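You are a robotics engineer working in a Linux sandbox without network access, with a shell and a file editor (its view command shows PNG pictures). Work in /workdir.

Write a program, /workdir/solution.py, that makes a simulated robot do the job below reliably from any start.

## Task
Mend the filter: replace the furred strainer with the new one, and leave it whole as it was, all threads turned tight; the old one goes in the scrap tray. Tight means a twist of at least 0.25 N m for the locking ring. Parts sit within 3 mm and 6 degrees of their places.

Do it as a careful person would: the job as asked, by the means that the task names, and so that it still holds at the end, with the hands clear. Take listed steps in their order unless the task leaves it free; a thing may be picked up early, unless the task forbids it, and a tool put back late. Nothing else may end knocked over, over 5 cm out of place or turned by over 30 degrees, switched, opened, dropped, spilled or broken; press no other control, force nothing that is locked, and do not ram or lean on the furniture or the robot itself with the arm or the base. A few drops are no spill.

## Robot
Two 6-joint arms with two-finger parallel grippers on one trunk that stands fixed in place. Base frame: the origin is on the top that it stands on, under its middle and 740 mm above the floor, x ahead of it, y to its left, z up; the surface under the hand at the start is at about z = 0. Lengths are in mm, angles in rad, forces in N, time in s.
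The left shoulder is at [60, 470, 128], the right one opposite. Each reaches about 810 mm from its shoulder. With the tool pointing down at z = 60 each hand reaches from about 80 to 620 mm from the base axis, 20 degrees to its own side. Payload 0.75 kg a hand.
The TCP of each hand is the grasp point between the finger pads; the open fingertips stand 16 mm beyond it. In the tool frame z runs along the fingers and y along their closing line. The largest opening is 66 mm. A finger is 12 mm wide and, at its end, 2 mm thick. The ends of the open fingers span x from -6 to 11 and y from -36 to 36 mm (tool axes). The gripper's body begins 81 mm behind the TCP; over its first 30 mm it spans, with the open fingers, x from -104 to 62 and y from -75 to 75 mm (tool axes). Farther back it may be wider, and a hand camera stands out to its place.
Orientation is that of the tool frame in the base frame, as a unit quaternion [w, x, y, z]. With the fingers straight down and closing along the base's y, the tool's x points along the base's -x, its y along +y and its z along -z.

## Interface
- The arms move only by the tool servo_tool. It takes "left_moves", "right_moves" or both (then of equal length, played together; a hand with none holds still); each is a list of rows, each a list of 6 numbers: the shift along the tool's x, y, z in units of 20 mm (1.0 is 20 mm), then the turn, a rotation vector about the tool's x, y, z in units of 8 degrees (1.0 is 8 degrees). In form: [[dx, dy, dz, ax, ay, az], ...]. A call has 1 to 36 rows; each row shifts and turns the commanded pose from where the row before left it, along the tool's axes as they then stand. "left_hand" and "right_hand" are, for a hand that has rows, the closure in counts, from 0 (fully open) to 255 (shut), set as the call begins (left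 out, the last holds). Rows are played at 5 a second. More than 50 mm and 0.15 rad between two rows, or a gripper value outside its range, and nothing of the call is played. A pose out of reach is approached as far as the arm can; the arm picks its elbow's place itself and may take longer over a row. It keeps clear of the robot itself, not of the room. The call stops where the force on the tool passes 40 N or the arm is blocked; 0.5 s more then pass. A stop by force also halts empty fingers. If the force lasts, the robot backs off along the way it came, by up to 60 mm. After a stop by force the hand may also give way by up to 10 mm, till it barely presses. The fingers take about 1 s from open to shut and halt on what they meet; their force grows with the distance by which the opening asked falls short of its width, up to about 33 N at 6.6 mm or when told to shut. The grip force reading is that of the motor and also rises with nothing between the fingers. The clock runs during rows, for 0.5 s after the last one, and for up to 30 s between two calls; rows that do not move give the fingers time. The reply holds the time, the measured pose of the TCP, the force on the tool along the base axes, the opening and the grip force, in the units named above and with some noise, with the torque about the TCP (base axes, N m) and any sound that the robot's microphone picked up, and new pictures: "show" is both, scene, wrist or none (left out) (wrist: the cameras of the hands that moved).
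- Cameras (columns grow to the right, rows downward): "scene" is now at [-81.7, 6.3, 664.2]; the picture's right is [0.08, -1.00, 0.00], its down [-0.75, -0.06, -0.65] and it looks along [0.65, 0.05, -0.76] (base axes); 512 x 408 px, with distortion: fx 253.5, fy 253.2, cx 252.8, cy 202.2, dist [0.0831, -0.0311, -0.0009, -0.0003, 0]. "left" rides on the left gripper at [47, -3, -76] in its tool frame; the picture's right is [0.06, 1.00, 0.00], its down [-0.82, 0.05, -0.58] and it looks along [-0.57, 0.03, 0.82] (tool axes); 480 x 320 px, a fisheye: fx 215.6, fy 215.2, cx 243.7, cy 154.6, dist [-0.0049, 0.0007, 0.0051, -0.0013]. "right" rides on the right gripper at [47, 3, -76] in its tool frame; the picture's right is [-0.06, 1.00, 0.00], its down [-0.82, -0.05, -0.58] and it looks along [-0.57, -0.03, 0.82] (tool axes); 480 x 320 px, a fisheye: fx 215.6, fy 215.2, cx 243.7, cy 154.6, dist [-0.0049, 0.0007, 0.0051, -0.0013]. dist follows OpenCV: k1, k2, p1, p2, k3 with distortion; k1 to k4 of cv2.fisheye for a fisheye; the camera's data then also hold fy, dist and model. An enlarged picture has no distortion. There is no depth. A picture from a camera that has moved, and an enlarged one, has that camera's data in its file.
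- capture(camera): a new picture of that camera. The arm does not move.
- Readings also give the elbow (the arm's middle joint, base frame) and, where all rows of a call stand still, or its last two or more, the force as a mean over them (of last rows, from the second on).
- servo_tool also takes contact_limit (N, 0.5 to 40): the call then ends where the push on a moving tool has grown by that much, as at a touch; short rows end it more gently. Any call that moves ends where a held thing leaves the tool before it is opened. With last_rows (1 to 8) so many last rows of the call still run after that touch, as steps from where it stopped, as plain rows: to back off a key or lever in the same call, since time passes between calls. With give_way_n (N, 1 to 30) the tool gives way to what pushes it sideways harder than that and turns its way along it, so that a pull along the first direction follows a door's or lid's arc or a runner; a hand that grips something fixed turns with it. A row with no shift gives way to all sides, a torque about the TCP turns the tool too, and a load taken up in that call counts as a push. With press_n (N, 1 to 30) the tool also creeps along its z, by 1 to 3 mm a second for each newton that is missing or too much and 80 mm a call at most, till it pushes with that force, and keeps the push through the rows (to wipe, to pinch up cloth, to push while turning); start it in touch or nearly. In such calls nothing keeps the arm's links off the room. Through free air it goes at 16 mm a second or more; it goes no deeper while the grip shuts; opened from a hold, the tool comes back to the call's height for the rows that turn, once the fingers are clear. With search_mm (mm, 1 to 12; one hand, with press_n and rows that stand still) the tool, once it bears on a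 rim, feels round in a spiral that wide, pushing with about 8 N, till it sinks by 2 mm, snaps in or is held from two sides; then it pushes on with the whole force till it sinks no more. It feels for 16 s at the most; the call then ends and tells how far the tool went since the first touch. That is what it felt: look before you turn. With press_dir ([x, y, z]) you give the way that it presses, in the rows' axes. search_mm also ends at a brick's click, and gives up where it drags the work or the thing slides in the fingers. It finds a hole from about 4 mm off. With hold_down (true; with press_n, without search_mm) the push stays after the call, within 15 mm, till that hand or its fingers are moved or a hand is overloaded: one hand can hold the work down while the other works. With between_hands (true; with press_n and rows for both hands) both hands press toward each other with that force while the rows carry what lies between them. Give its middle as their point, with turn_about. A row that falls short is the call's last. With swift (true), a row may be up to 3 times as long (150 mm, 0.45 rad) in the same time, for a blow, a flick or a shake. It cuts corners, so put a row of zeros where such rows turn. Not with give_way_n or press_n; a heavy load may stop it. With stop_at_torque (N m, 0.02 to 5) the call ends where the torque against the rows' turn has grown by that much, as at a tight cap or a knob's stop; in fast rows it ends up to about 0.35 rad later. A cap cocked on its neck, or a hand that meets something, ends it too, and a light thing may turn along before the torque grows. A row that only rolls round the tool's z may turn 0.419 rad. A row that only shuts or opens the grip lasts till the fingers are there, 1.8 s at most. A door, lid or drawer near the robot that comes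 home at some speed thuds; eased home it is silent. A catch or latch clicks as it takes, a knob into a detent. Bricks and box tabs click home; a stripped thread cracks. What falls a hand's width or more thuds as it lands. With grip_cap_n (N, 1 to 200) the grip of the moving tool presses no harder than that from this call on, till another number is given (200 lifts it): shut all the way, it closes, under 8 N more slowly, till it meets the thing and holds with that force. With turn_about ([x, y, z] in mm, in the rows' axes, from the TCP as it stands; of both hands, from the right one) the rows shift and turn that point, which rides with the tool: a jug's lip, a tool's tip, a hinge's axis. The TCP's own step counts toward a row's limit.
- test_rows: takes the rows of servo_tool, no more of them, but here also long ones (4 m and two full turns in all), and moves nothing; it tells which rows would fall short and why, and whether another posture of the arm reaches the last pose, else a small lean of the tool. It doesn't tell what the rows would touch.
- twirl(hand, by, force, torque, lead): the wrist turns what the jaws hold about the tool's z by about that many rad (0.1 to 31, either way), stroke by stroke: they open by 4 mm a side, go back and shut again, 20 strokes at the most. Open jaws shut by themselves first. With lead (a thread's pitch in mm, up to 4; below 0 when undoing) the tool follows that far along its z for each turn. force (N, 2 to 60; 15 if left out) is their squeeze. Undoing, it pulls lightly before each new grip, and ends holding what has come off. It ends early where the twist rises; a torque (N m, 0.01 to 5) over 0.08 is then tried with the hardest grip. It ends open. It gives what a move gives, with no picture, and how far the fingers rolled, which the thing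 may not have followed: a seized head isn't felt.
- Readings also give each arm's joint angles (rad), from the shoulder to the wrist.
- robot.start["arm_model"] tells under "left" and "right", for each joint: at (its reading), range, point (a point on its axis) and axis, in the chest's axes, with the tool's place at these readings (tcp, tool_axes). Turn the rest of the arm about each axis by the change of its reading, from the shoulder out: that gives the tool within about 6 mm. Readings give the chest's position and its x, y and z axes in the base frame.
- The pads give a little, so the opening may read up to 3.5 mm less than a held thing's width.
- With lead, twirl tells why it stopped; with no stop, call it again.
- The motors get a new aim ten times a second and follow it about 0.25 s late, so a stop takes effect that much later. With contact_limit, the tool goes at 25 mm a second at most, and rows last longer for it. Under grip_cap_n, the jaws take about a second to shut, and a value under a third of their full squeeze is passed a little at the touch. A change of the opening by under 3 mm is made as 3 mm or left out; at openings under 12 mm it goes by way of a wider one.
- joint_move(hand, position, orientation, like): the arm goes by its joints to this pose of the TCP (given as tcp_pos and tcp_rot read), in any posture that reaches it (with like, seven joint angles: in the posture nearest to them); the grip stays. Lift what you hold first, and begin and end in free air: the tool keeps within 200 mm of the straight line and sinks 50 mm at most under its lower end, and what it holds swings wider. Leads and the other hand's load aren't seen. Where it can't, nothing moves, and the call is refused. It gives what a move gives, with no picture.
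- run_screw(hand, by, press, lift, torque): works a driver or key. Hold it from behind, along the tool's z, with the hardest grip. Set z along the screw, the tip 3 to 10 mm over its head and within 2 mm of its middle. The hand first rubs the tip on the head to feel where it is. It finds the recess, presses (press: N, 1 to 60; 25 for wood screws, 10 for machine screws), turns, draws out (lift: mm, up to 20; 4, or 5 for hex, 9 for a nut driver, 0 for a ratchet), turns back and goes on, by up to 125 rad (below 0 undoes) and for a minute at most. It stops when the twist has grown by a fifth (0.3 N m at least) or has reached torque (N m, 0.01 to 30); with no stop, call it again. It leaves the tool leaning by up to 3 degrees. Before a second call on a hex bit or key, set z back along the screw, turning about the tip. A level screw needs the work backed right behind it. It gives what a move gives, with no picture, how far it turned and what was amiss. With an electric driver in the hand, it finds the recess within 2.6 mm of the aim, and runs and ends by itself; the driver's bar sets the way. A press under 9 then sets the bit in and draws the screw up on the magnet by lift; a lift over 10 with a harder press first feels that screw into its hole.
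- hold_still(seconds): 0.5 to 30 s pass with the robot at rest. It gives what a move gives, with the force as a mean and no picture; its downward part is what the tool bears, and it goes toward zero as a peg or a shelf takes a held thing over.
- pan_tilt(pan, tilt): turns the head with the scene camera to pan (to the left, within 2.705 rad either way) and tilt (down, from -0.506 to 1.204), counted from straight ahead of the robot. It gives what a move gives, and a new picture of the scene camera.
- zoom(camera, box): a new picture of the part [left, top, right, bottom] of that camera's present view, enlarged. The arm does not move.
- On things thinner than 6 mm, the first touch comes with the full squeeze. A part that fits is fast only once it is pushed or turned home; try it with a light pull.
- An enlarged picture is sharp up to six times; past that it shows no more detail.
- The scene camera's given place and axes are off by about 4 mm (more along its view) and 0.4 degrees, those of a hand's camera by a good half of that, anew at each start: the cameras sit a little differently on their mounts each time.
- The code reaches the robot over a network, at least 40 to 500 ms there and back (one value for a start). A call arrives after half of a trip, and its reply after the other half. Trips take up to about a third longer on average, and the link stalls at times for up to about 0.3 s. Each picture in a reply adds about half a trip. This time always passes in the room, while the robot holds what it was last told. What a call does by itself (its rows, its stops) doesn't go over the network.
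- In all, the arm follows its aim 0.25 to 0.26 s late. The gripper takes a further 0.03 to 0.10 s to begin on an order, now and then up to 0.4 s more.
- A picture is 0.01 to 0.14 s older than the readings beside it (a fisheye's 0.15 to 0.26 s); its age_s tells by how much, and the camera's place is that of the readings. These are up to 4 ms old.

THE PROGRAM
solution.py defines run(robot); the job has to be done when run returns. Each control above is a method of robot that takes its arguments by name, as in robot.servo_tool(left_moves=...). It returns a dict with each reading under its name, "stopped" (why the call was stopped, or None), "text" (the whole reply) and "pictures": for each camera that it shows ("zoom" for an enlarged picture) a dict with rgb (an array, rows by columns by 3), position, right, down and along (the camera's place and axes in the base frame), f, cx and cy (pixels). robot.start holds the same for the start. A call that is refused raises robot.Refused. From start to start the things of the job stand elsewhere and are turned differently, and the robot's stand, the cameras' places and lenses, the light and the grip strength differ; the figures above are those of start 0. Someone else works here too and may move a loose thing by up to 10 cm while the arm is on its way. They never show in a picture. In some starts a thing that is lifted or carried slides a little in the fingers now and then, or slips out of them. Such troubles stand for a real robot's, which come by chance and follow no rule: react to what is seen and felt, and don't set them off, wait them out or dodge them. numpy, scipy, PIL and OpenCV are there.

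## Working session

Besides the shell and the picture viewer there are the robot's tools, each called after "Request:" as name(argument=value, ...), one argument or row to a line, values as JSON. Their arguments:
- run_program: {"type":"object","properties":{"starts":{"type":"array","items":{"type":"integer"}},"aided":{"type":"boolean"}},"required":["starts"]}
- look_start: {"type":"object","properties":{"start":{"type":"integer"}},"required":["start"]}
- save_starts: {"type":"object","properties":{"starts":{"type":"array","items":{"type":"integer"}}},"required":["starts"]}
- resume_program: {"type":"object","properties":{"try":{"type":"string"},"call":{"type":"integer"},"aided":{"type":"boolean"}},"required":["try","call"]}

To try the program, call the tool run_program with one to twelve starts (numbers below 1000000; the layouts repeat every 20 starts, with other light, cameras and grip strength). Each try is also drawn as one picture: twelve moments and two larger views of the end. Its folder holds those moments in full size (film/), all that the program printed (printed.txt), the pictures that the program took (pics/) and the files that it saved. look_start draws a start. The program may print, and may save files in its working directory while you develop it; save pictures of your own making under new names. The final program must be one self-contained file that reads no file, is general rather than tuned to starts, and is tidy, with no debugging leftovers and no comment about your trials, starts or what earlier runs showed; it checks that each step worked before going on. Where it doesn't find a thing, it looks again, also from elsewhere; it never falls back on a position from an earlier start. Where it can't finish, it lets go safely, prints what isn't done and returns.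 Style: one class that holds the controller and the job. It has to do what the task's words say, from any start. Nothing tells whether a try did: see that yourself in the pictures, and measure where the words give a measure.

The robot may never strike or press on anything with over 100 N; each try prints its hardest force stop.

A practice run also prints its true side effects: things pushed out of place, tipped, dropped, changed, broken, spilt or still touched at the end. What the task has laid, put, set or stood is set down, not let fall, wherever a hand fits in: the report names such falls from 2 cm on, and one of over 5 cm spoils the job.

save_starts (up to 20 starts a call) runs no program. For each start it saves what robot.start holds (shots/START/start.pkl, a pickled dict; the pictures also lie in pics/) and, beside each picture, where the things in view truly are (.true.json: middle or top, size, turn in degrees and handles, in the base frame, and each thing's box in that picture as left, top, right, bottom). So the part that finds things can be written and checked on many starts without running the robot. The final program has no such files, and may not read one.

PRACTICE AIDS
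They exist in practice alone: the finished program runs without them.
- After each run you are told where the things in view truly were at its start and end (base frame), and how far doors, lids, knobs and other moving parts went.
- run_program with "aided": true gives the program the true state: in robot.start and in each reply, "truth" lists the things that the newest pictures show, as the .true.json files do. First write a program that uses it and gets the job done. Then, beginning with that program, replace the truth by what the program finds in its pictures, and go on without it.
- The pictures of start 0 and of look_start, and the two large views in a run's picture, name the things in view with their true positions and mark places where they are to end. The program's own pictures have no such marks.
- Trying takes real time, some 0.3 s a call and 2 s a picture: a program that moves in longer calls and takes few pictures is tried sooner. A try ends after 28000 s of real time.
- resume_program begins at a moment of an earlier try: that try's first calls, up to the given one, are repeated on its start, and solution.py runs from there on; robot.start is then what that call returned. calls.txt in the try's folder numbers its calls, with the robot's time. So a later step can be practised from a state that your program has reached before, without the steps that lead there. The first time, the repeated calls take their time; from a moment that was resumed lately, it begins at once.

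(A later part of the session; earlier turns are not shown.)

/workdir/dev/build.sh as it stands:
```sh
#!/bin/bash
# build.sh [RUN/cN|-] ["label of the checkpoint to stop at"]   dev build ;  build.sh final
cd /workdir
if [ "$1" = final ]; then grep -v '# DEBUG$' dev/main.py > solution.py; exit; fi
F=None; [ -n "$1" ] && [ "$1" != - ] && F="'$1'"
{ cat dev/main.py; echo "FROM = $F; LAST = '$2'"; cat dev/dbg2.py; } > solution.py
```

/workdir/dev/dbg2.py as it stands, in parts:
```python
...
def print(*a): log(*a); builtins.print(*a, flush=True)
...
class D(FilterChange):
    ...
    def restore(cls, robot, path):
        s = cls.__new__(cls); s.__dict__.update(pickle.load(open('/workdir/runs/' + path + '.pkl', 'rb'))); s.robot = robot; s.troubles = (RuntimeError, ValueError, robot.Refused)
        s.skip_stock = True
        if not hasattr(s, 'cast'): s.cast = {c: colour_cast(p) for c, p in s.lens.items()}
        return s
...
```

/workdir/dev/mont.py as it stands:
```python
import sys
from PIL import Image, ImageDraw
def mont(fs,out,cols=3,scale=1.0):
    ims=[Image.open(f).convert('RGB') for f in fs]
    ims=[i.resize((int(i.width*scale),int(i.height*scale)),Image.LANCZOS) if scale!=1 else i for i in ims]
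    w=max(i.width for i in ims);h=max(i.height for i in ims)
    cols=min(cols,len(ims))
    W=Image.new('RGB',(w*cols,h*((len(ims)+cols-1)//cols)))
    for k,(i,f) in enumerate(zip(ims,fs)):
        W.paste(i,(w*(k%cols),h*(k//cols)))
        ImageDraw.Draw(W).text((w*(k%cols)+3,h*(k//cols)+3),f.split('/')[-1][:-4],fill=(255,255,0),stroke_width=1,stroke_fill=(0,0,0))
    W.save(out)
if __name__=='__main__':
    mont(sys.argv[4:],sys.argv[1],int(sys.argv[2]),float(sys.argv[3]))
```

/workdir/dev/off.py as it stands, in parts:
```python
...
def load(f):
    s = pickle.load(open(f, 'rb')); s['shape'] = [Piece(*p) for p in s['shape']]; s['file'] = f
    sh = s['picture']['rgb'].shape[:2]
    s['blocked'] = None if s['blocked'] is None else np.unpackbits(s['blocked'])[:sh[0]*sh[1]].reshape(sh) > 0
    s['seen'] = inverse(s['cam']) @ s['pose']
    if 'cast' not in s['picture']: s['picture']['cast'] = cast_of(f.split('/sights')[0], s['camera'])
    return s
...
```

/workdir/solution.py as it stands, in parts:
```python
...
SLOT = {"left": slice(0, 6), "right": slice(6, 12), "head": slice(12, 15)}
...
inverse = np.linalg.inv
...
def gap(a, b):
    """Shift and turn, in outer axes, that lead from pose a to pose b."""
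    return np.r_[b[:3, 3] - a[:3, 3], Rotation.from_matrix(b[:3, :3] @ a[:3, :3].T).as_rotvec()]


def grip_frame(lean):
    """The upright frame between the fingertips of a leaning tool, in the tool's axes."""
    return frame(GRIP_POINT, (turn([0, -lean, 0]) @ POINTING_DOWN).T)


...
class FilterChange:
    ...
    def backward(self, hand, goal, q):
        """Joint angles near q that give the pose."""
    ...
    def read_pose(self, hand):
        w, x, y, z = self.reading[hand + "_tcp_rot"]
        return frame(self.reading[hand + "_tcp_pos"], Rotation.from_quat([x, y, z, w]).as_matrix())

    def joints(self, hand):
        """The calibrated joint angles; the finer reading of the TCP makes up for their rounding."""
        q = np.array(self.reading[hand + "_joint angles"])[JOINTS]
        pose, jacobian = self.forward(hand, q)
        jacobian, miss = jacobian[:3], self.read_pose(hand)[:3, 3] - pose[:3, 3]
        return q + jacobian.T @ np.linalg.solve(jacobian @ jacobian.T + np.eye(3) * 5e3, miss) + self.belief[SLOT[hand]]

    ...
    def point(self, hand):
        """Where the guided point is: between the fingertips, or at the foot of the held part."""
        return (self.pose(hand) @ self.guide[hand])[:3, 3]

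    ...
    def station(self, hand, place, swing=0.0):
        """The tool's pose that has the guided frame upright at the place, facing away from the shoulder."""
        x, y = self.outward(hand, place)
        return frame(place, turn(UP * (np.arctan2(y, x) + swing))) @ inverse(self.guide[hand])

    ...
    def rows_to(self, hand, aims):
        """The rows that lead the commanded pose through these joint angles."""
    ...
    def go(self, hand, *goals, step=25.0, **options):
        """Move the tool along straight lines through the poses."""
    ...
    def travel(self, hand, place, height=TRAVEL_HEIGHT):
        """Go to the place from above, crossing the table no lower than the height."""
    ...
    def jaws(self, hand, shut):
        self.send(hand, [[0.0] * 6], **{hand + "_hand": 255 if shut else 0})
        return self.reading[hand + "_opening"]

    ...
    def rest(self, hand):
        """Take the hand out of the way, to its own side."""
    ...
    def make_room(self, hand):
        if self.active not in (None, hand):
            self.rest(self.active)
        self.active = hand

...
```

```bash
cd /workdir; cp solution.py dev/final_043.py; ls runs/043_start92/pics | tr '\n' ' ' | sed 's/[0-9]*_[a-z]*\.json //g' | cut -c1-3000; echo; sed -n 255,400p runs/043_start92/calls.txt | cut -c1-110
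```

```text
000_left.png 000_right.png 000_scene.png 009_scene.png 010_scene.png 011_zoom.png 012_scene.png 013_zoom.png 014_scene.png 015_zoom.png 017_zoom.png 020_zoom.png 022_zoom.png 024_zoom.png 029_zoom.png 032_zoom.png 034_zoom.png 041_zoom.png 050_zoom.png 058_zoom.png 067_zoom.png 075_zoom.png 084_zoom.png 093_zoom.png 101_zoom.png 109_zoom.png 116_zoom.png 125_zoom.png 135_zoom.png 149_zoom.png 150_zoom.png 152_zoom.png 155_zoom.png 157_zoom.png 165_zoom.png 168_zoom.png 170_zoom.png 172_zoom.png 186_zoom.png 188_zoom.png 190_zoom.png 192_zoom.png 202_zoom.png 204_zoom.png 206_zoom.png 208_zoom.png 222_zoom.png 224_zoom.png 227_zoom.png 229_zoom.png 240_zoom.png 242_zoom.png 245_zoom.png 246_scene.png 247_zoom.png 249_zoom.png 251_zoom.png 265_zoom.png 268_zoom.png 270_zoom.png 272_zoom.png 274_zoom.png 276_zoom.png 279_zoom.png 288_zoom.png 290_zoom.png 292_zoom.png 294_zoom.png 295_zoom.png 316_zoom.png 317_zoom.png 321_zoom.png 328_scene.png 329_scene.png 330_zoom.png 331_zoom.png 332_zoom.png 333_scene.png 334_zoom.png 335_scene.png 336_zoom.png 337_scene.png 338_zoom.png 339_scene.png 340_zoom.png 342_zoom.png 344_zoom.png 346_zoom.png 363_scene.png 364_scene.png 365_zoom.png 366_zoom.png 367_zoom.png 368_scene.png 369_zoom.png 370_zoom.png 371_scene.png 372_zoom.png 373_scene.png 374_zoom.png 375_scene.png 376_zoom.png 378_zoom.png 380_zoom.png 382_zoom.png 389_scene.png 390_scene.png 391_zoom.png 392_zoom.png 393_zoom.png 394_scene.png 395_zoom.png 396_scene.png 397_zoom.png 398_scene.png 399_zoom.png 400_scene.png 401_zoom.png 403_zoom.png 405_zoom.png 412_scene.png 413_scene.png 414_zoom.png 415_zoom.png 416_zoom.png 417_scene.png 418_zoom.png 419_scene.png 420_zoom.png 421_scene.png 422_zoom.png 423_scene.png 424_zoom.png 426_zoom.png 428_zoom.png 435_scene.png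 436_scene.png 437_zoom.png 438_zoom.png 439_zoom.png 440_scene.png 441_zoom.png 442_scene.png 443_zoom.png 444_scene.png 445_zoom.png 446_scene.png 447_zoom.png 449_zoom.png 451_zoom.png 458_scene.png 459_scene.png 460_zoom.png 461_zoom.png 462_zoom.png 463_scene.png 464_zoom.png 465_scene.png 466_zoom.png 467_scene.png 468_zoom.png 469_scene.png 470_zoom.png 472_zoom.png 474_zoom.png 481_scene.png 482_scene.png 483_zoom.png 484_zoom.png 485_zoom.png 486_scene.png 487_zoom.png 488_scene.png 489_zoom.png 490_scene.png 491_zoom.png 492_scene.png 493_zoom.png 495_zoom.png 497_zoom.png 504_scene.png 505_scene.png 506_zoom.png 507_zoom.png 508_zoom.png 509_scene.png 510_zoom.png 511_scene.png 512_zoom.png 513_scene.png 514_zoom.png 515_scene.png 516_zoom.png 518_zoom.png 520_zoom.png 527_scene.png 528_scene.png 529_zoom.png 530_zoom.png 531_zoom.png 532_scene.png 533_zoom.png 534_scene.png 535_zoom.png 536_scene.png 537_zoom.png 538_scene.png 539_zoom.png 541_zoom.png 543_zoom.png 

255 457.8 s zoom
256 459.5 s servo_tool
257 460.0 s zoom
258 460.7 s zoom
259 462.5 s servo_tool
260 463.8 s servo_tool
261 464.8 s servo_tool
262 466.0 s servo_tool
263 467.1 s servo_tool
264 468.2 s servo_tool
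265 469.5 s servo_tool
266 470.6 s servo_tool
267 471.8 s servo_tool
268 472.9 s servo_tool
269 474.0 s servo_tool
270 475.2 s servo_tool
271 476.3 s servo_tool
272 477.4 s servo_tool
273 478.6 s servo_tool
274 479.8 s servo_tool
275 481.0 s servo_tool
276 482.5 s servo_tool
277 484.4 s servo_tool
278 484.9 s zoom
279 485.7 s zoom
280 491.9 s servo_tool
281 497.7 s servo_tool
282 498.1 s zoom
283 499.4 s servo_tool
284 500.6 s servo_tool
285 506.9 s servo_tool
286 508.1 s servo_tool
287 509.2 s servo_tool
288 510.4 s servo_tool
289 511.8 s pan_tilt
290 512.4 s capture
291 513.6 s zoom
292 514.3 s zoom
293 515.0 s zoom
294 515.7 s capture
295 516.9 s zoom
296 517.5 s capture
297 518.3 s zoom
298 519.0 s capture
299 519.7 s zoom
300 520.3 s capture
301 521.2 s zoom
302 528.0 s servo_tool
303 528.5 s zoom
304 530.1 s servo_tool
305 530.6 s zoom
306 531.9 s servo_tool
307 532.3 s zoom
308 533.7 s servo_tool
309 534.8 s servo_tool
310 535.9 s servo_tool
311 537.1 s servo_tool
312 538.2 s servo_tool
313 539.4 s servo_tool
314 540.5 s servo_tool
315 541.7 s servo_tool
316 543.6 s servo_tool
317 544.8 s servo_tool
318 547.2 s servo_tool
319 554.6 s servo_tool
320 555.9 s servo_tool
321 557.0 s servo_tool
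322 558.2 s servo_tool
323 559.7 s pan_tilt
324 560.3 s capture
325 561.6 s zoom
326 562.3 s zoom
327 563.0 s zoom
328 563.6 s capture
329 564.9 s zoom
330 565.6 s zoom
331 566.3 s capture
332 567.1 s zoom
333 567.8 s capture
334 568.5 s zoom
335 569.2 s capture
336 570.0 s zoom
337 577.8 s servo_tool
338 578.2 s zoom
339 581.2 s servo_tool
340 581.6 s zoom
341 584.4 s servo_tool
342 584.9 s zoom
343 586.2 s servo_tool
344 587.4 s servo_tool
345 594.6 s servo_tool
346 596.0 s servo_tool
347 597.2 s servo_tool
348 598.3 s servo_tool
349 599.8 s pan_tilt
350 600.4 s capture
351 601.6 s zoom
352 602.2 s zoom
353 602.9 s zoom
354 603.5 s capture
355 604.8 s zoom
356 605.5 s capture
357 606.2 s zoom
358 606.8 s capture
359 607.7 s zoom
360 608.3 s capture
361 609.1 s zoom
362 616.7 s servo_tool
363 617.2 s zoom
364 620.0 s servo_tool
365 620.4 s zoom
366 621.8 s servo_tool
367 623.0 s servo_tool
368 629.9 s servo_tool
369 631.1 s servo_tool
370 632.2 s servo_tool
371 633.3 s servo_tool
372 634.8 s pan_tilt
373 635.5 s capture
374 636.8 s zoom
375 637.4 s zoom
376 638.2 s zoom
377 638.8 s capture
378 640.1 s zoom
379 640.7 s capture
380 641.5 s zoom
381 642.1 s capture
382 642.9 s zoom
383 643.5 s capture
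384 644.5 s zoom
385 652.7 s servo_tool
386 653.2 s zoom
387 655.9 s servo_tool
388 656.3 s zoom
389 657.7 s servo_tool
390 658.8 s servo_tool
391 665.9 s servo_tool
392 667.0 s servo_tool
393 668.2 s servo_tool
394 669.3 s servo_tool
395 671.0 s pan_tilt
396 671.6 s capture
397 672.9 s zoom
398 673.6 s zoom
399 674.4 s zoom
400 675.0 s capture
```

View /workdir/runs/043_start92/film.png

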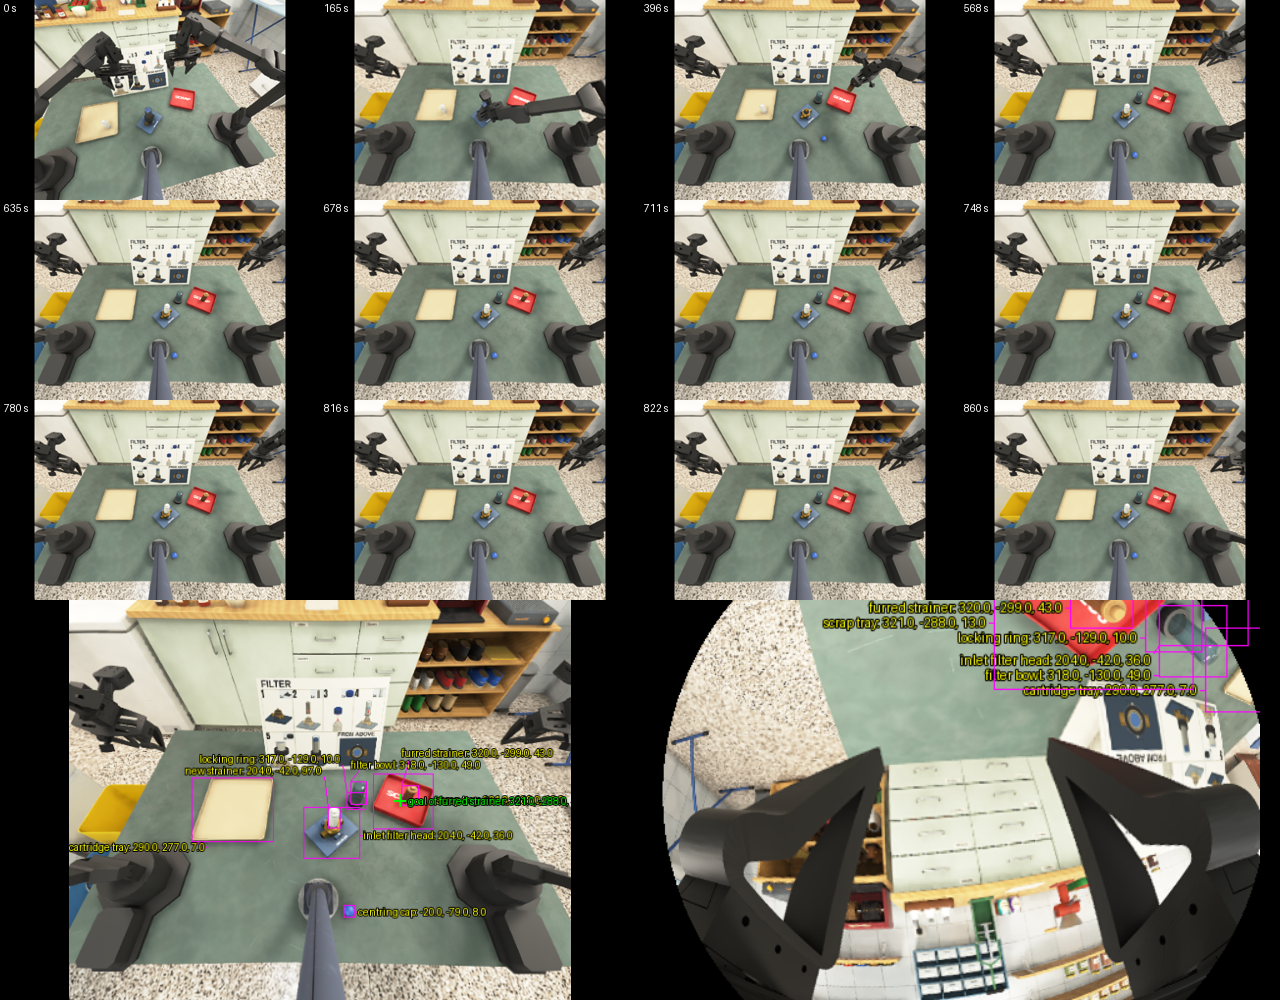

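```bash
cd /workdir/runs/043_start92/pics; python3 /workdir/dev/mont.py /tmp/m.png 4 0.75 222_zoom.png 321_zoom.png 338_zoom.png 342_zoom.png 344_zoom.png 346_zoom.png 378_zoom.png 380_zoom.png 382_zoom.png 403_zoom.png 405_zoom.png 329_scene.png; python3 - <<'E'
import json,numpy as np
np.set_printoptions(precision=2,suppress=True)
for n in (222,321,342,344,346,378,380,382,403,405):
    j=json.load(open('%03d_zoom.json'%n)); print(n,np.array(j['position']),np.array(j['along']),np.array(j['right']))
E
cd /workdir; for s in 88 91; do ls runs/043_start$s/pics | grep scene.png | tr '\n' ' '; echo; done
```

```text
222 [  59.6 -209.3  102.1] [ 0.06  0.81 -0.59] [-0.99  0.1   0.03]
321 [  58.  -226.   102.7] [ 0.07  0.81 -0.59] [-1.    0.08 -0.  ]
342 [  -4. -178.  108.] [-0.1   0.8  -0.59] [-0.99 -0.12 -0.  ]
344 [  -5.1 -159.2  102. ] [-0.1   0.81 -0.58] [-0.99 -0.11  0.01]
346 [  -5.4 -158.4  101. ] [-0.1   0.81 -0.58] [-0.99 -0.11  0.01]
378 [ -70.  -307.9  183.3] [-0.32  0.91 -0.26] [-0.93 -0.35 -0.07]
380 [  63.5 -177.    64.3] [-0.03  0.88 -0.47] [-0.99  0.02  0.1 ]
382 [  33.9 -163.2   73.3] [ 0.04  0.82 -0.57] [-1.    0.01 -0.06]
403 [ -71.3 -297.9  185. ] [-0.29  0.91 -0.28] [-0.94 -0.33 -0.08]
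405 [  53.6 -178.1   67.8] [-0.04  0.87 -0.49] [-1.    0.    0.09]
000_scene.png 009_scene.png 010_scene.png 012_scene.png 014_scene.png 249_scene.png 327_scene.png 328_scene.png 332_scene.png 334_scene.png 336_scene.png 338_scene.png 608_scene.png 609_scene.png 611_scene.png 613_scene.png 
000_scene.png 009_scene.png 010_scene.png 012_scene.png 014_scene.png 247_scene.png 323_scene.png 324_scene.png 328_scene.png 330_scene.png 332_scene.png 334_scene.png 596_scene.png 597_scene.png 599_scene.png 601_scene.png 
```

View /tmp/m.png

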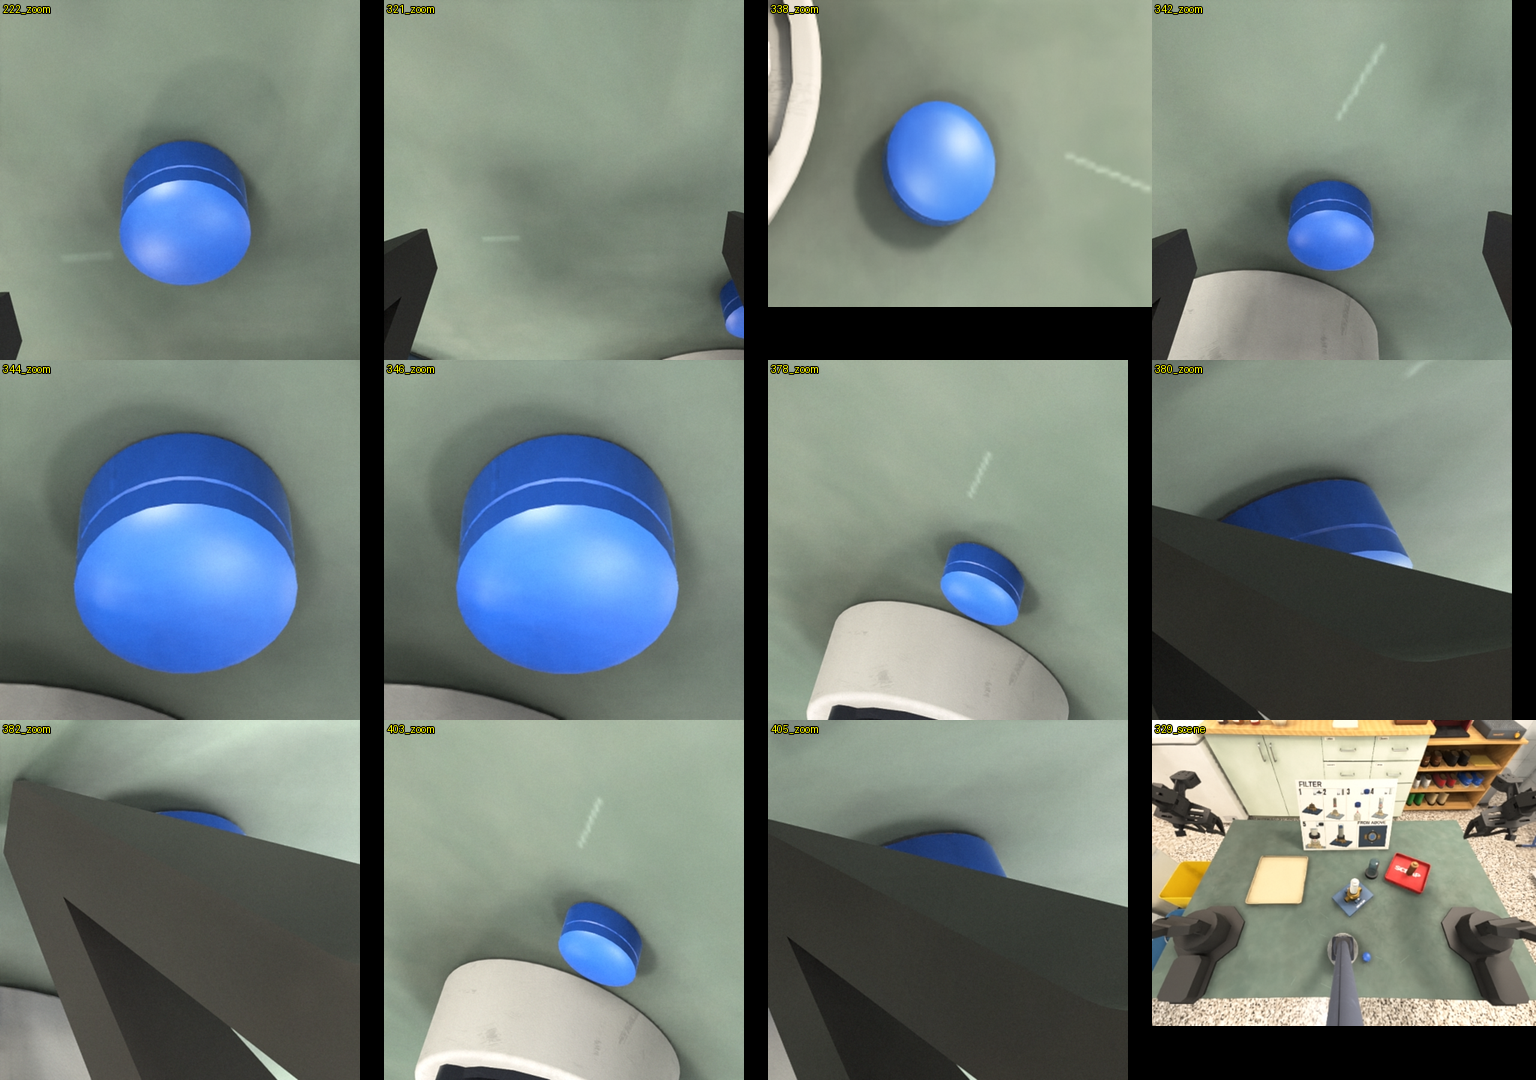

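```bash
cd /workdir; dev/build.sh - && echo "ATTEMPTS = 3" >> solution.py
```

```text
(no output)
```

Request:
run_program(
  starts=[92],
)

```text
start 92: the program ran to its end; ended at 952 s after 555 calls; force stops 0; side effects: none; picture: runs/044_start92/film.png
truly, at the start (base frame, mm): inlet filter head middle [208.0, -27.0, 36.0], turned -45.0 degrees; new strainer middle [230.0, 222.0, 43.0], turned -90.0 degrees; centring cap middle [208.0, -27.0, 136.0], turned -45.0 degrees; filter bowl middle [208.0, -27.0, 103.0], turned -45.0 degrees; locking ring middle [208.0, -27.0, 54.0], turned -45.0 degrees; furred strainer middle [208.0, -27.0, 97.0], turned -45.0 degrees; scrap top [320.0, -288.0, 4.0], turned -118.0 degrees; scrap tray middle [320.0, -288.0, 13.0], turned -118.0 degrees; filter leaflet middle [555.0, -15.0, 133.0], turned -89.0 degrees; cartridge tray middle [290.0, 277.0, 7.0], turned -90.0 degrees
truly, at the end (base frame, mm): inlet filter head middle [200.0, -51.0, 36.0], turned -49.0 degrees; new strainer middle [200.0, -50.0, 97.0], turned -109.0 degrees; centring cap middle [200.0, -50.0, 136.0], turned -51.0 degrees; filter bowl middle [200.0, -50.0, 103.0], turned -48.0 degrees; locking ring middle [200.0, -51.0, 54.0], turned -83.0 degrees; furred strainer middle [319.0, -299.0, 43.0], turned -84.0 degrees; scrap top [321.0, -288.0, 4.0], turned -118.0 degrees; scrap tray middle [321.0, -288.0, 13.0], turned -118.0 degrees; cartridge tray middle [290.0, 277.0, 7.0], turned -90.0 degrees
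last twists [0.35 0.39 0.5  0.64] excess [0.4  0.54]
The filter is mended.
```

```bash
cd /workdir; grep -n "CHECKPOINT\|spot" runs/044_start92/log.txt; cat > dev/x45.py <<'E'

def run(robot):
    d = D.restore(robot, FROM); hand = 'right'
    d.make_room(hand); d.guide[hand] = grip_frame(0.35); d.rest(hand)
    def probe(place, lean, swing=0.0):
        d.guide[hand] = grip_frame(lean); keep = d.aim[hand].copy()
        q = d.joints(hand); off = d.belief[SLOT[hand]]
        try:
            q1 = d.backward(hand, d.station(hand, np.r_[place, 190], swing), q); q2 = d.backward(hand, d.station(hand, np.r_[place, 13], swing), q1)
        except RuntimeError as e: return dict(text='IK')
        rows = d.rows_to(hand, [q1 - off, q2 - off]); d.aim[hand] = keep
        return robot.test_rows(**{hand + '_moves': rows})
    r = probe([-20, -79], 0.35); print({k: v for k, v in r.items() if k != 'pictures'})
    r = probe([100, -179], 0.35); print({k: v for k, v in r.items() if k != 'pictures'})
    for lean in (0.45, 0.55, 0.65, 0.75): print(lean, probe([-20, -79], lean)['text'][:300])
    for place in ([60, -300], [60, -340], [100, -380]):
        for lean, swing in ((0.35, 0), (0.0, 0), (0.35, -1.2)): print(place, lean, swing, probe(place, lean, swing)['text'][:200])
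    print(d.arm[hand]['range'])
    d.guide[hand] = grip_frame(0.35)
    d.travel(hand, np.array([-20, -100, 40.])); print(d.point(hand), d.lag[hand].T)
    d.go(hand, d.station(hand, np.array([-20, -79, 33.]))); print(d.point(hand), d.lag[hand].T, d.reading['text'])
    d.jaws(hand, False); print(d.point(hand), d.reading['text'][:200])
    d.go(hand, d.station(hand, np.array([-20, -120, 53.]))); print(d.point(hand), d.lag[hand].T, d.reading['text'][:200])
E
c=$(grep "install cap" runs/044_start92/log.txt | awk '{print $2}'); dev/build.sh 044_start92/$c && cat dev/x45.py >> solution.py
```

```text
1:CHECKPOINT c0 call 0 clock 0.0 real 0 ===== stock
9:CHECKPOINT c1 call 13 clock 16.3 real 21 ===== unscrew
101:CHECKPOINT c2 call 123 clock 280.0 real 539 ===== remove bowl
120:[137] spot right [ 320. -125.] 18.94 dbg/137_29.jpg
140:CHECKPOINT c3 call 156 clock 324.9 real 615 ===== remove cap
159:[173] spot right [  65. -140.] 19.77 dbg/173_38.jpg
180:CHECKPOINT c4 call 193 clock 370.4 real 671 ===== remove old strainer
222:CHECKPOINT c5 call 231 clock 419.1 real 727 ===== install new strainer
272:CHECKPOINT c6 call 277 clock 482.5 real 805 ===== install cap
313:CHECKPOINT c7 call 319 clock 540.8 real 884 ===== install bowl
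390:CHECKPOINT c8 call 390 clock 628.1 real 1065 ===== tighten
545:CHECKPOINT c9 call 542 clock 931.9 real 1737 ===== stock
```

Request:
resume_program(
  try="044_start92",
  call=277,
)

```text
start 92: the program ran to its end; ended at 509 s after 21 calls; force stops 0; side effects: none; picture: runs/045_start92/film.png
truly, at the start (base frame, mm): inlet filter head middle [208.0, -27.0, 36.0], turned -45.0 degrees; new strainer middle [230.0, 222.0, 43.0], turned -90.0 degrees; centring cap middle [208.0, -27.0, 136.0], turned -45.0 degrees; filter bowl middle [208.0, -27.0, 103.0], turned -45.0 degrees; locking ring middle [208.0, -27.0, 54.0], turned -45.0 degrees; furred strainer middle [208.0, -27.0, 97.0], turned -45.0 degrees; scrap top [320.0, -288.0, 4.0], turned -118.0 degrees; scrap tray middle [320.0, -288.0, 13.0], turned -118.0 degrees; filter leaflet middle [555.0, -15.0, 133.0], turned -89.0 degrees; cartridge tray middle [290.0, 277.0, 7.0], turned -90.0 degrees
truly, at the end (base frame, mm): inlet filter head middle [202.0, -45.0, 36.0], turned -48.0 degrees; new strainer middle [202.0, -45.0, 97.0], turned -109.0 degrees; centring cap middle [62.0, -143.0, 8.0], turned -28.0 degrees; filter bowl middle [316.0, -128.0, 49.0], turned -63.0 degrees; locking ring middle [315.0, -128.0, 10.0], turned -41.0 degrees; furred strainer middle [319.0, -299.0, 43.0], turned -84.0 degrees; scrap top [321.0, -288.0, 4.0], turned -118.0 degrees; cartridge tray middle [290.0, 277.0, 7.0], turned -90.0 degrees; scrap tray middle [321.0, -288.0, 13.0], turned -118.0 degrees
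t hand would fall short: row 14, 15 (row 14: the arm would meet the robot's body; short by 35.0 mm and 0.017 rad; no clear posture reaches the last pose from here)
[100, -380] 0.35 0 right hand would fall short: row 11, 12, 13 (row 11: the arm would meet the robot's body; short by 10.0 mm and 0.0 rad; no clear posture reaches the last pose from here)
[100, -380] 0.0 0 right hand would fall short: row 11, 12, 13 (row 11: the arm would meet the robot's body; short by 11.0 mm and 0.0 rad; no clear posture reaches the last pose from here)
[100, -380] 0.35 -1.2 right hand would fall short: row 13, 14, 15 (row 13: the arm would meet the robot's body; short by 15.0 mm and 0.0 rad; no clear posture reaches the last pose from here)
[[-3.05  3.05]
 [-1.82  1.22]
 [ 0.03  3.11]
 [-3.05  3.05]
 [-1.83  2.2 ]
 [-3.05  3.05]]
[ -20.81 -101.61   38.18] [[-0.    0.01 -0.01  0.03 -0.   -0.03]
 [ 0.    0.01  0.01  0.    0.    0.  ]]
[-20.52 -88.43  32.76] [[-0.01  0.02 -0.03  0.04 -0.01 -0.03]
 [ 0.01  0.01  0.02  0.    0.    0.  ]] clock: 506.1
left_tcp_pos: [324.6, 418.6, 254.8]
left_tcp_rot: [0.192, 0.066, 0.979, -0.034]
left_contact_force: [-1.3, 0.5, -0.2]
left_moment: [0.0, 0.02, -0.03]
left_opening: 65.9
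left_finger_force: 0.1
left_joint angles: [0.171, -0.548, 0.0, 2.037, 0.028, 1.262, 0.033]
left_elbow: [-43.9, 487.9, 415.0]
right_tcp_pos: [-17.0, -93.6, 42.0]
right_tcp_rot: [-0.105, 0.758, -0.632, -0.121]
right_contact_force: [0.1, -3.0, 0.3]
right_moment: [-0.06, -0.04, -0.04]
right_opening: 66.1
right_finger_force: 0.0
right_joint angles: [1.78, 0.096, 0.0, 2.157, -0.03, 0.567, 0.051]
right_elbow: [42.1, -384.0, 421.0]
right hand out of reach, approached as far as the arm can: row 1 (row 1: the arm would meet the robot's body; short by 12.0 mm and 0.017 rad)
right joints allow a turn about the tool's z of: [0.0, 0.0]
chest position: [0.1, 0.1, 127.9]
chest axes: [[1.0, 0.0, 0.0], [0.0, 1.0, 0.0], [0.0, 0.0, 1.0]]
head pan, tilt: [0.002, 1.0]
[-20.63 -88.02  32.74] clock: 507.2
left_tcp_pos: [324.7, 418.6, 254.9]
left_tcp_rot: [0.192, 0.066, 0.979, -0.034]
left_contact_force: [-1.6, 0.7, -0.2]
left_mean force: [-1.18, -0.25, -0.58]
left_moment: [0.05, 0.03, 0.0]
[ -21.11 -127.08   48.33] [[-0.01  0.02 -0.04  0.04 -0.   -0.03]
 [ 0.    0.01  0.01  0.    0.    0.  ]] clock: 508.5
left_tcp_pos: [324.7, 418.6, 255.0]
left_tcp_rot: [0.192, 0.065, 0.979, -0.034]
left_contact_force: [-1.2, -0.3, -0.4]
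left_moment: [0.02, 0.0, -0.05]
left_opening: 65.9
left_finger_force
```

```bash
cd /workdir; head -24 runs/045_start92/printed.txt | cut -c1-420; tail -22 runs/045_start92/printed.txt | cut -c1-250; grep -h "out of reach\|fall short\|fell short" runs/0[34]*/printed.txt | grep -v "^\[[0-9, -]*\] [0-9]" | cut -c1-160 | head
```

```text
{'stopped': None, 'text': "right hand would fall short: row 15, 16, 17, 18 (row 15: the arm would meet the robot's body; short by 23.0 mm and 0.0 rad; no clear posture reaches the last pose from here; it does with the tool turned by [0.035, -0.244, -0.087] rad about the base axes)", 'right hand would fall short': "row 15, 16, 17, 18 (row 15: the arm would meet the robot's body; short by 23.0 mm and 0.0 rad; no clear 
{'stopped': None, 'text': 'every row is in reach', 'every row is in reach': ''}
0.45 every row is in reach
0.55 every row is in reach
0.65 every row is in reach
0.75 every row is in reach
[60, -300] 0.35 0 right hand would fall short: row 16 (row 16: the arm would meet the robot's body; short by 15.0 mm and 0.0 rad; no clear posture reaches the last pose from here; it does with the tool turned by [-0.26
[60, -300] 0.0 0 every row is in reach
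[60, -300] 0.35 -1.2 right hand would fall short: row 14 (row 14: the arm would meet the robot's body; short by 30.0 mm and 0.017 rad; no clear posture reaches the last pose from here; it does with the tool turned by [-0.
[60, -340] 0.35 0 right hand would fall short: row 15, 16 (row 15: the arm would meet the robot's body; short by 3.0 mm and 0.0 rad; no clear posture reaches the last pose from here; it does with the tool turned by [-0
[60, -340] 0.0 0 right hand would fall short: row 16 (row 16: the arm would meet the robot's body; short by 8.0 mm and 0.0 rad; no clear posture reaches the last pose from here; it does with the tool turned by [-0.017
[60, -340] 0.35 -1.2 right hand would fall short: row 14, 15 (row 14: the arm would meet the robot's body; short by 35.0 mm and 0.017 rad; no clear posture reaches the last pose from here)
[100, -380] 0.35 0 right hand would fall short: row 11, 12, 13 (row 11: the arm would meet the robot's body; short by 10.0 mm and 0.0 rad; no clear posture reaches the last pose from here)
[100, -380] 0.0 0 right hand would fall short: row 11, 12, 13 (row 11: the arm would meet the robot's body; short by 11.0 mm and 0.0 rad; no clear posture reaches the last pose from here)
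[100, -380] 0.35 -1.2 right hand would fall short: row 13, 14, 15 (row 13: the arm would meet the robot's body; short by 15.0 mm and 0.0 rad; no clear posture reaches the last pose from here)
[[-3.05  3.05]
 [-1.82  1.22]
 [ 0.03  3.11]
 [-3.05  3.05]
 [-1.83  2.2 ]
 [-3.05  3.05]]
[ -20.81 -101.61   38.18] [[-0.    0.01 -0.01  0.03 -0.   -0.03]
 [ 0.    0.01  0.01  0.    0.    0.  ]]
[-20.52 -88.43  32.76] [[-0.01  0.02 -0.03  0.04 -0.01 -0.03]
right_finger_force: 0.0
right_joint angles: [1.78, 0.096, 0.0, 2.157, -0.03, 0.567, 0.051]
right_elbow: [42.1, -384.0, 421.0]
right hand out of reach, approached as far as the arm can: row 1 (row 1: the arm would meet the robot's body; short by 12.0 mm and 0.017 rad)
right joints allow a turn about the tool's z of: [0.0, 0.0]
chest position: [0.1, 0.1, 127.9]
chest axes: [[1.0, 0.0, 0.0], [0.0, 1.0, 0.0], [0.0, 0.0, 1.0]]
head pan, tilt: [0.002, 1.0]
[-20.63 -88.02  32.74] clock: 507.2
left_tcp_pos: [324.7, 418.6, 254.9]
left_tcp_rot: [0.192, 0.066, 0.979, -0.034]
left_contact_force: [-1.6, 0.7, -0.2]
left_mean force: [-1.18, -0.25, -0.58]
left_moment: [0.05, 0.03, 0.0]
[ -21.11 -127.08   48.33] [[-0.01  0.02 -0.04  0.04 -0.   -0.03]
 [ 0.    0.01  0.01  0.    0.    0.  ]] clock: 508.5
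left_tcp_pos: [324.7, 418.6, 255.0]
left_tcp_rot: [0.192, 0.065, 0.979, -0.034]
left_contact_force: [-1.2, -0.3, -0.4]
left_moment: [0.02, 0.0, -0.05]
left_opening: 65.9
left_finger_force
{'stopped': None, 'text': "right hand would fall short: row 15, 16, 17, 18 (row 15: the arm would meet the robot's body; short by 23.0 mm and 0.0 rad; no clear 
right hand out of reach, approached as far as the arm can: row 1 (row 1: the arm would meet the robot's body; short by 12.0 mm and 0.017 rad)
```

```bash
cd /workdir
cat > dev/x46.py <<'E'

def run(robot):
    d = D.restore(robot, FROM); hand = 'right'
    d.make_room(hand); d.guide[hand] = grip_frame(0.35); d.rest(hand)
    def probe(place, lean, swing=0.0, z=13):
        d.guide[hand] = grip_frame(lean); last = d.read_pose(hand); rows = []
        for h in (190, z):
            pose = d.station(hand, np.r_[place, h], swing); s = gap(np.eye(4), inverse(last) @ pose); last = pose
            rows.append(np.r_[s[:3] / 20, s[3:] / np.radians(8)].tolist())
        return robot.test_rows(**{hand + '_moves': rows})['text']
    for place in ([-60, -60], [0, -80], [57, -57], [80, 0], [60, -310], [140, -330]):
        print(place)
        for lean in (0.05, 0.35, 0.55, 0.75):
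            print('  lean', lean, ''.join('.' if 'short' in probe(place, lean, s) else 'X' for s in np.arange(-1.5, 1.6, .5)))
    d.guide[hand] = grip_frame(0.35)
    d.travel(hand, np.array([-20, -120, 100.]))
    def shift(*vs):
        R = d.read_pose(hand)[:3, :3]
        r = robot.servo_tool(right_moves=[np.r_[R.T @ np.array(v, float) / 20, 0, 0, 0].tolist() for v in vs]); d.reading = r
        print(vs, '->', r['right_tcp_pos'], r['stopped'], [(k, v) for k, v in r.items() if 'reach' in k], [l for l in r['text'].split('\n') if 'reach' in l or 'command' in l])
    shift([0, 0, 0]); shift([0, 30, 0], [0, 30, 0], [0, 30, 0]); shift([0, 0, 0]); shift([0, -30, 0], [0, -30, 0])
    shift([0, 30, 0], [0, 30, 0], [0, 30, 0], [0, 30, 0], [0, -30, 0], [0, -30, 0], [0, -30, 0], [0, -30, 0]); shift([0, 0, 0])
E
dev/build.sh 044_start92/c6 && cat dev/x46.py >> solution.py
```

```text
(no output)
```

Request:
resume_program(
  try="044_start92",
  call=277,
)

```text
start 92: the program ran to its end; ended at 580 s after 177 calls; force stops 0; side effects: none; picture: runs/046_start92/film.png
truly, at the start (base frame, mm): inlet filter head middle [208.0, -27.0, 36.0], turned -45.0 degrees; new strainer middle [230.0, 222.0, 43.0], turned -90.0 degrees; centring cap middle [208.0, -27.0, 136.0], turned -45.0 degrees; filter bowl middle [208.0, -27.0, 103.0], turned -45.0 degrees; locking ring middle [208.0, -27.0, 54.0], turned -45.0 degrees; furred strainer middle [208.0, -27.0, 97.0], turned -45.0 degrees; scrap top [320.0, -288.0, 4.0], turned -118.0 degrees; scrap tray middle [320.0, -288.0, 13.0], turned -118.0 degrees; filter leaflet middle [555.0, -15.0, 133.0], turned -89.0 degrees; cartridge tray middle [290.0, 277.0, 7.0], turned -90.0 degrees
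truly, at the end (base frame, mm): inlet filter head middle [202.0, -45.0, 36.0], turned -48.0 degrees; new strainer middle [202.0, -45.0, 97.0], turned -109.0 degrees; centring cap middle [62.0, -143.0, 8.0], turned -28.0 degrees; filter bowl middle [316.0, -128.0, 49.0], turned -63.0 degrees; locking ring middle [315.0, -128.0, 10.0], turned -41.0 degrees; furred strainer middle [319.0, -299.0, 43.0], turned -84.0 degrees; scrap top [321.0, -288.0, 4.0], turned -118.0 degrees; cartridge tray middle [290.0, 277.0, 7.0], turned -90.0 degrees; scrap tray middle [321.0, -288.0, 13.0], turned -118.0 degrees
[-60, -60]
  lean 0.05 .......
  lean 0.35 .......
  lean 0.55 XXX....
  lean 0.75 XXX....
[0, -80]
  lean 0.05 ..X....
  lean 0.35 ..X....
  lean 0.55 ..XXX..
  lean 0.75 ..XXX..
[57, -57]
  lean 0.05 .......
  lean 0.35 ...XXXX
  lean 0.55 ...XXXX
  lean 0.75 ...XXXX
[80, 0]
  lean 0.05 XX...X.
  lean 0.35 .....XX
  lean 0.55 .....XX
  lean 0.75 ....XXX
[60, -310]
  lean 0.05 ..XXX..
  lean 0.35 .......
  lean 0.55 .......
  lean 0.75 .......
[140, -330]
  lean 0.05 ..XXX..
  lean 0.35 .......
  lean 0.55 .......
  lean 0.75 .......
([0, 0, 0],) -> [-16.0, -126.2, 104.8] None [] []
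([0, 30, 0], [0, 30, 0], [0, 30, 0]) -> [-17.9, -91.9, 99.2] None [('right hand out of reach, approached as far as the arm can', "row 2 (row 2: the arm would meet the robot's body; short by 22.0 mm and 0.0 rad)")] ["right hand out of reach, approached as far as the arm can: row 2 (row 2: the arm would meet the robot's body; short by 22.0 mm and 0.0 rad)"]
([0, 0, 0],) -> [-17.9, -91.5, 99.4] None [] []
([0, -30, 0], [0, -30, 0]) -> [-15.9, -146.1, 99.7] None [] []
([0, 30, 0], [0, 30, 0], [0, 30, 0], [0, 30, 0], [0, -30, 0], [0, -30, 0], [0, -30, 0], [0, -30, 0]) -> [-18.2, -91.9, 98.6] None [('right hand out of reach, approached as far as the arm can', "row 3 (row 3: the arm would meet the robot's body; short by 28.0 mm and 0.0 rad)")] ["right hand out of reach, approached as far as the arm can: row 3 (row 3: the arm would meet the robot's body; short by 28.0 mm and 0.0 rad)"]
([0, 0, 0],) -> [-18.1, -91.6, 98.7] None [] []
```

```bash
cd /workdir; cat runs/046_start92/printed.txt | cut -c1-420
```

```text
[-60, -60]
  lean 0.05 .......
  lean 0.35 .......
  lean 0.55 XXX....
  lean 0.75 XXX....
[0, -80]
  lean 0.05 ..X....
  lean 0.35 ..X....
  lean 0.55 ..XXX..
  lean 0.75 ..XXX..
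[57, -57]
  lean 0.05 .......
  lean 0.35 ...XXXX
  lean 0.55 ...XXXX
  lean 0.75 ...XXXX
[80, 0]
  lean 0.05 XX...X.
  lean 0.35 .....XX
  lean 0.55 .....XX
  lean 0.75 ....XXX
[60, -310]
  lean 0.05 ..XXX..
  lean 0.35 .......
  lean 0.55 .......
  lean 0.75 .......
[140, -330]
  lean 0.05 ..XXX..
  lean 0.35 .......
  lean 0.55 .......
  lean 0.75 .......
([0, 0, 0],) -> [-16.0, -126.2, 104.8] None [] []
([0, 30, 0], [0, 30, 0], [0, 30, 0]) -> [-17.9, -91.9, 99.2] None [('right hand out of reach, approached as far as the arm can', "row 2 (row 2: the arm would meet the robot's body; short by 22.0 mm and 0.0 rad)")] ["right hand out of reach, approached as far as the arm can: row 2 (row 2: the arm would meet the robot's body; short by 22.0 mm and 0.0 rad)"]
([0, 0, 0],) -> [-17.9, -91.5, 99.4] None [] []
([0, -30, 0], [0, -30, 0]) -> [-15.9, -146.1, 99.7] None [] []
([0, 30, 0], [0, 30, 0], [0, 30, 0], [0, 30, 0], [0, -30, 0], [0, -30, 0], [0, -30, 0], [0, -30, 0]) -> [-18.2, -91.9, 98.6] None [('right hand out of reach, approached as far as the arm can', "row 3 (row 3: the arm would meet the robot's body; short by 28.0 mm and 0.0 rad)")] ["right hand out of reach, approached as far as the arm can: row 3 (row 3: the arm would meet the robot's body; short by 28.0 mm and 0.0 rad)"
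([0, 0, 0],) -> [-18.1, -91.6, 98.7] None [] []
```

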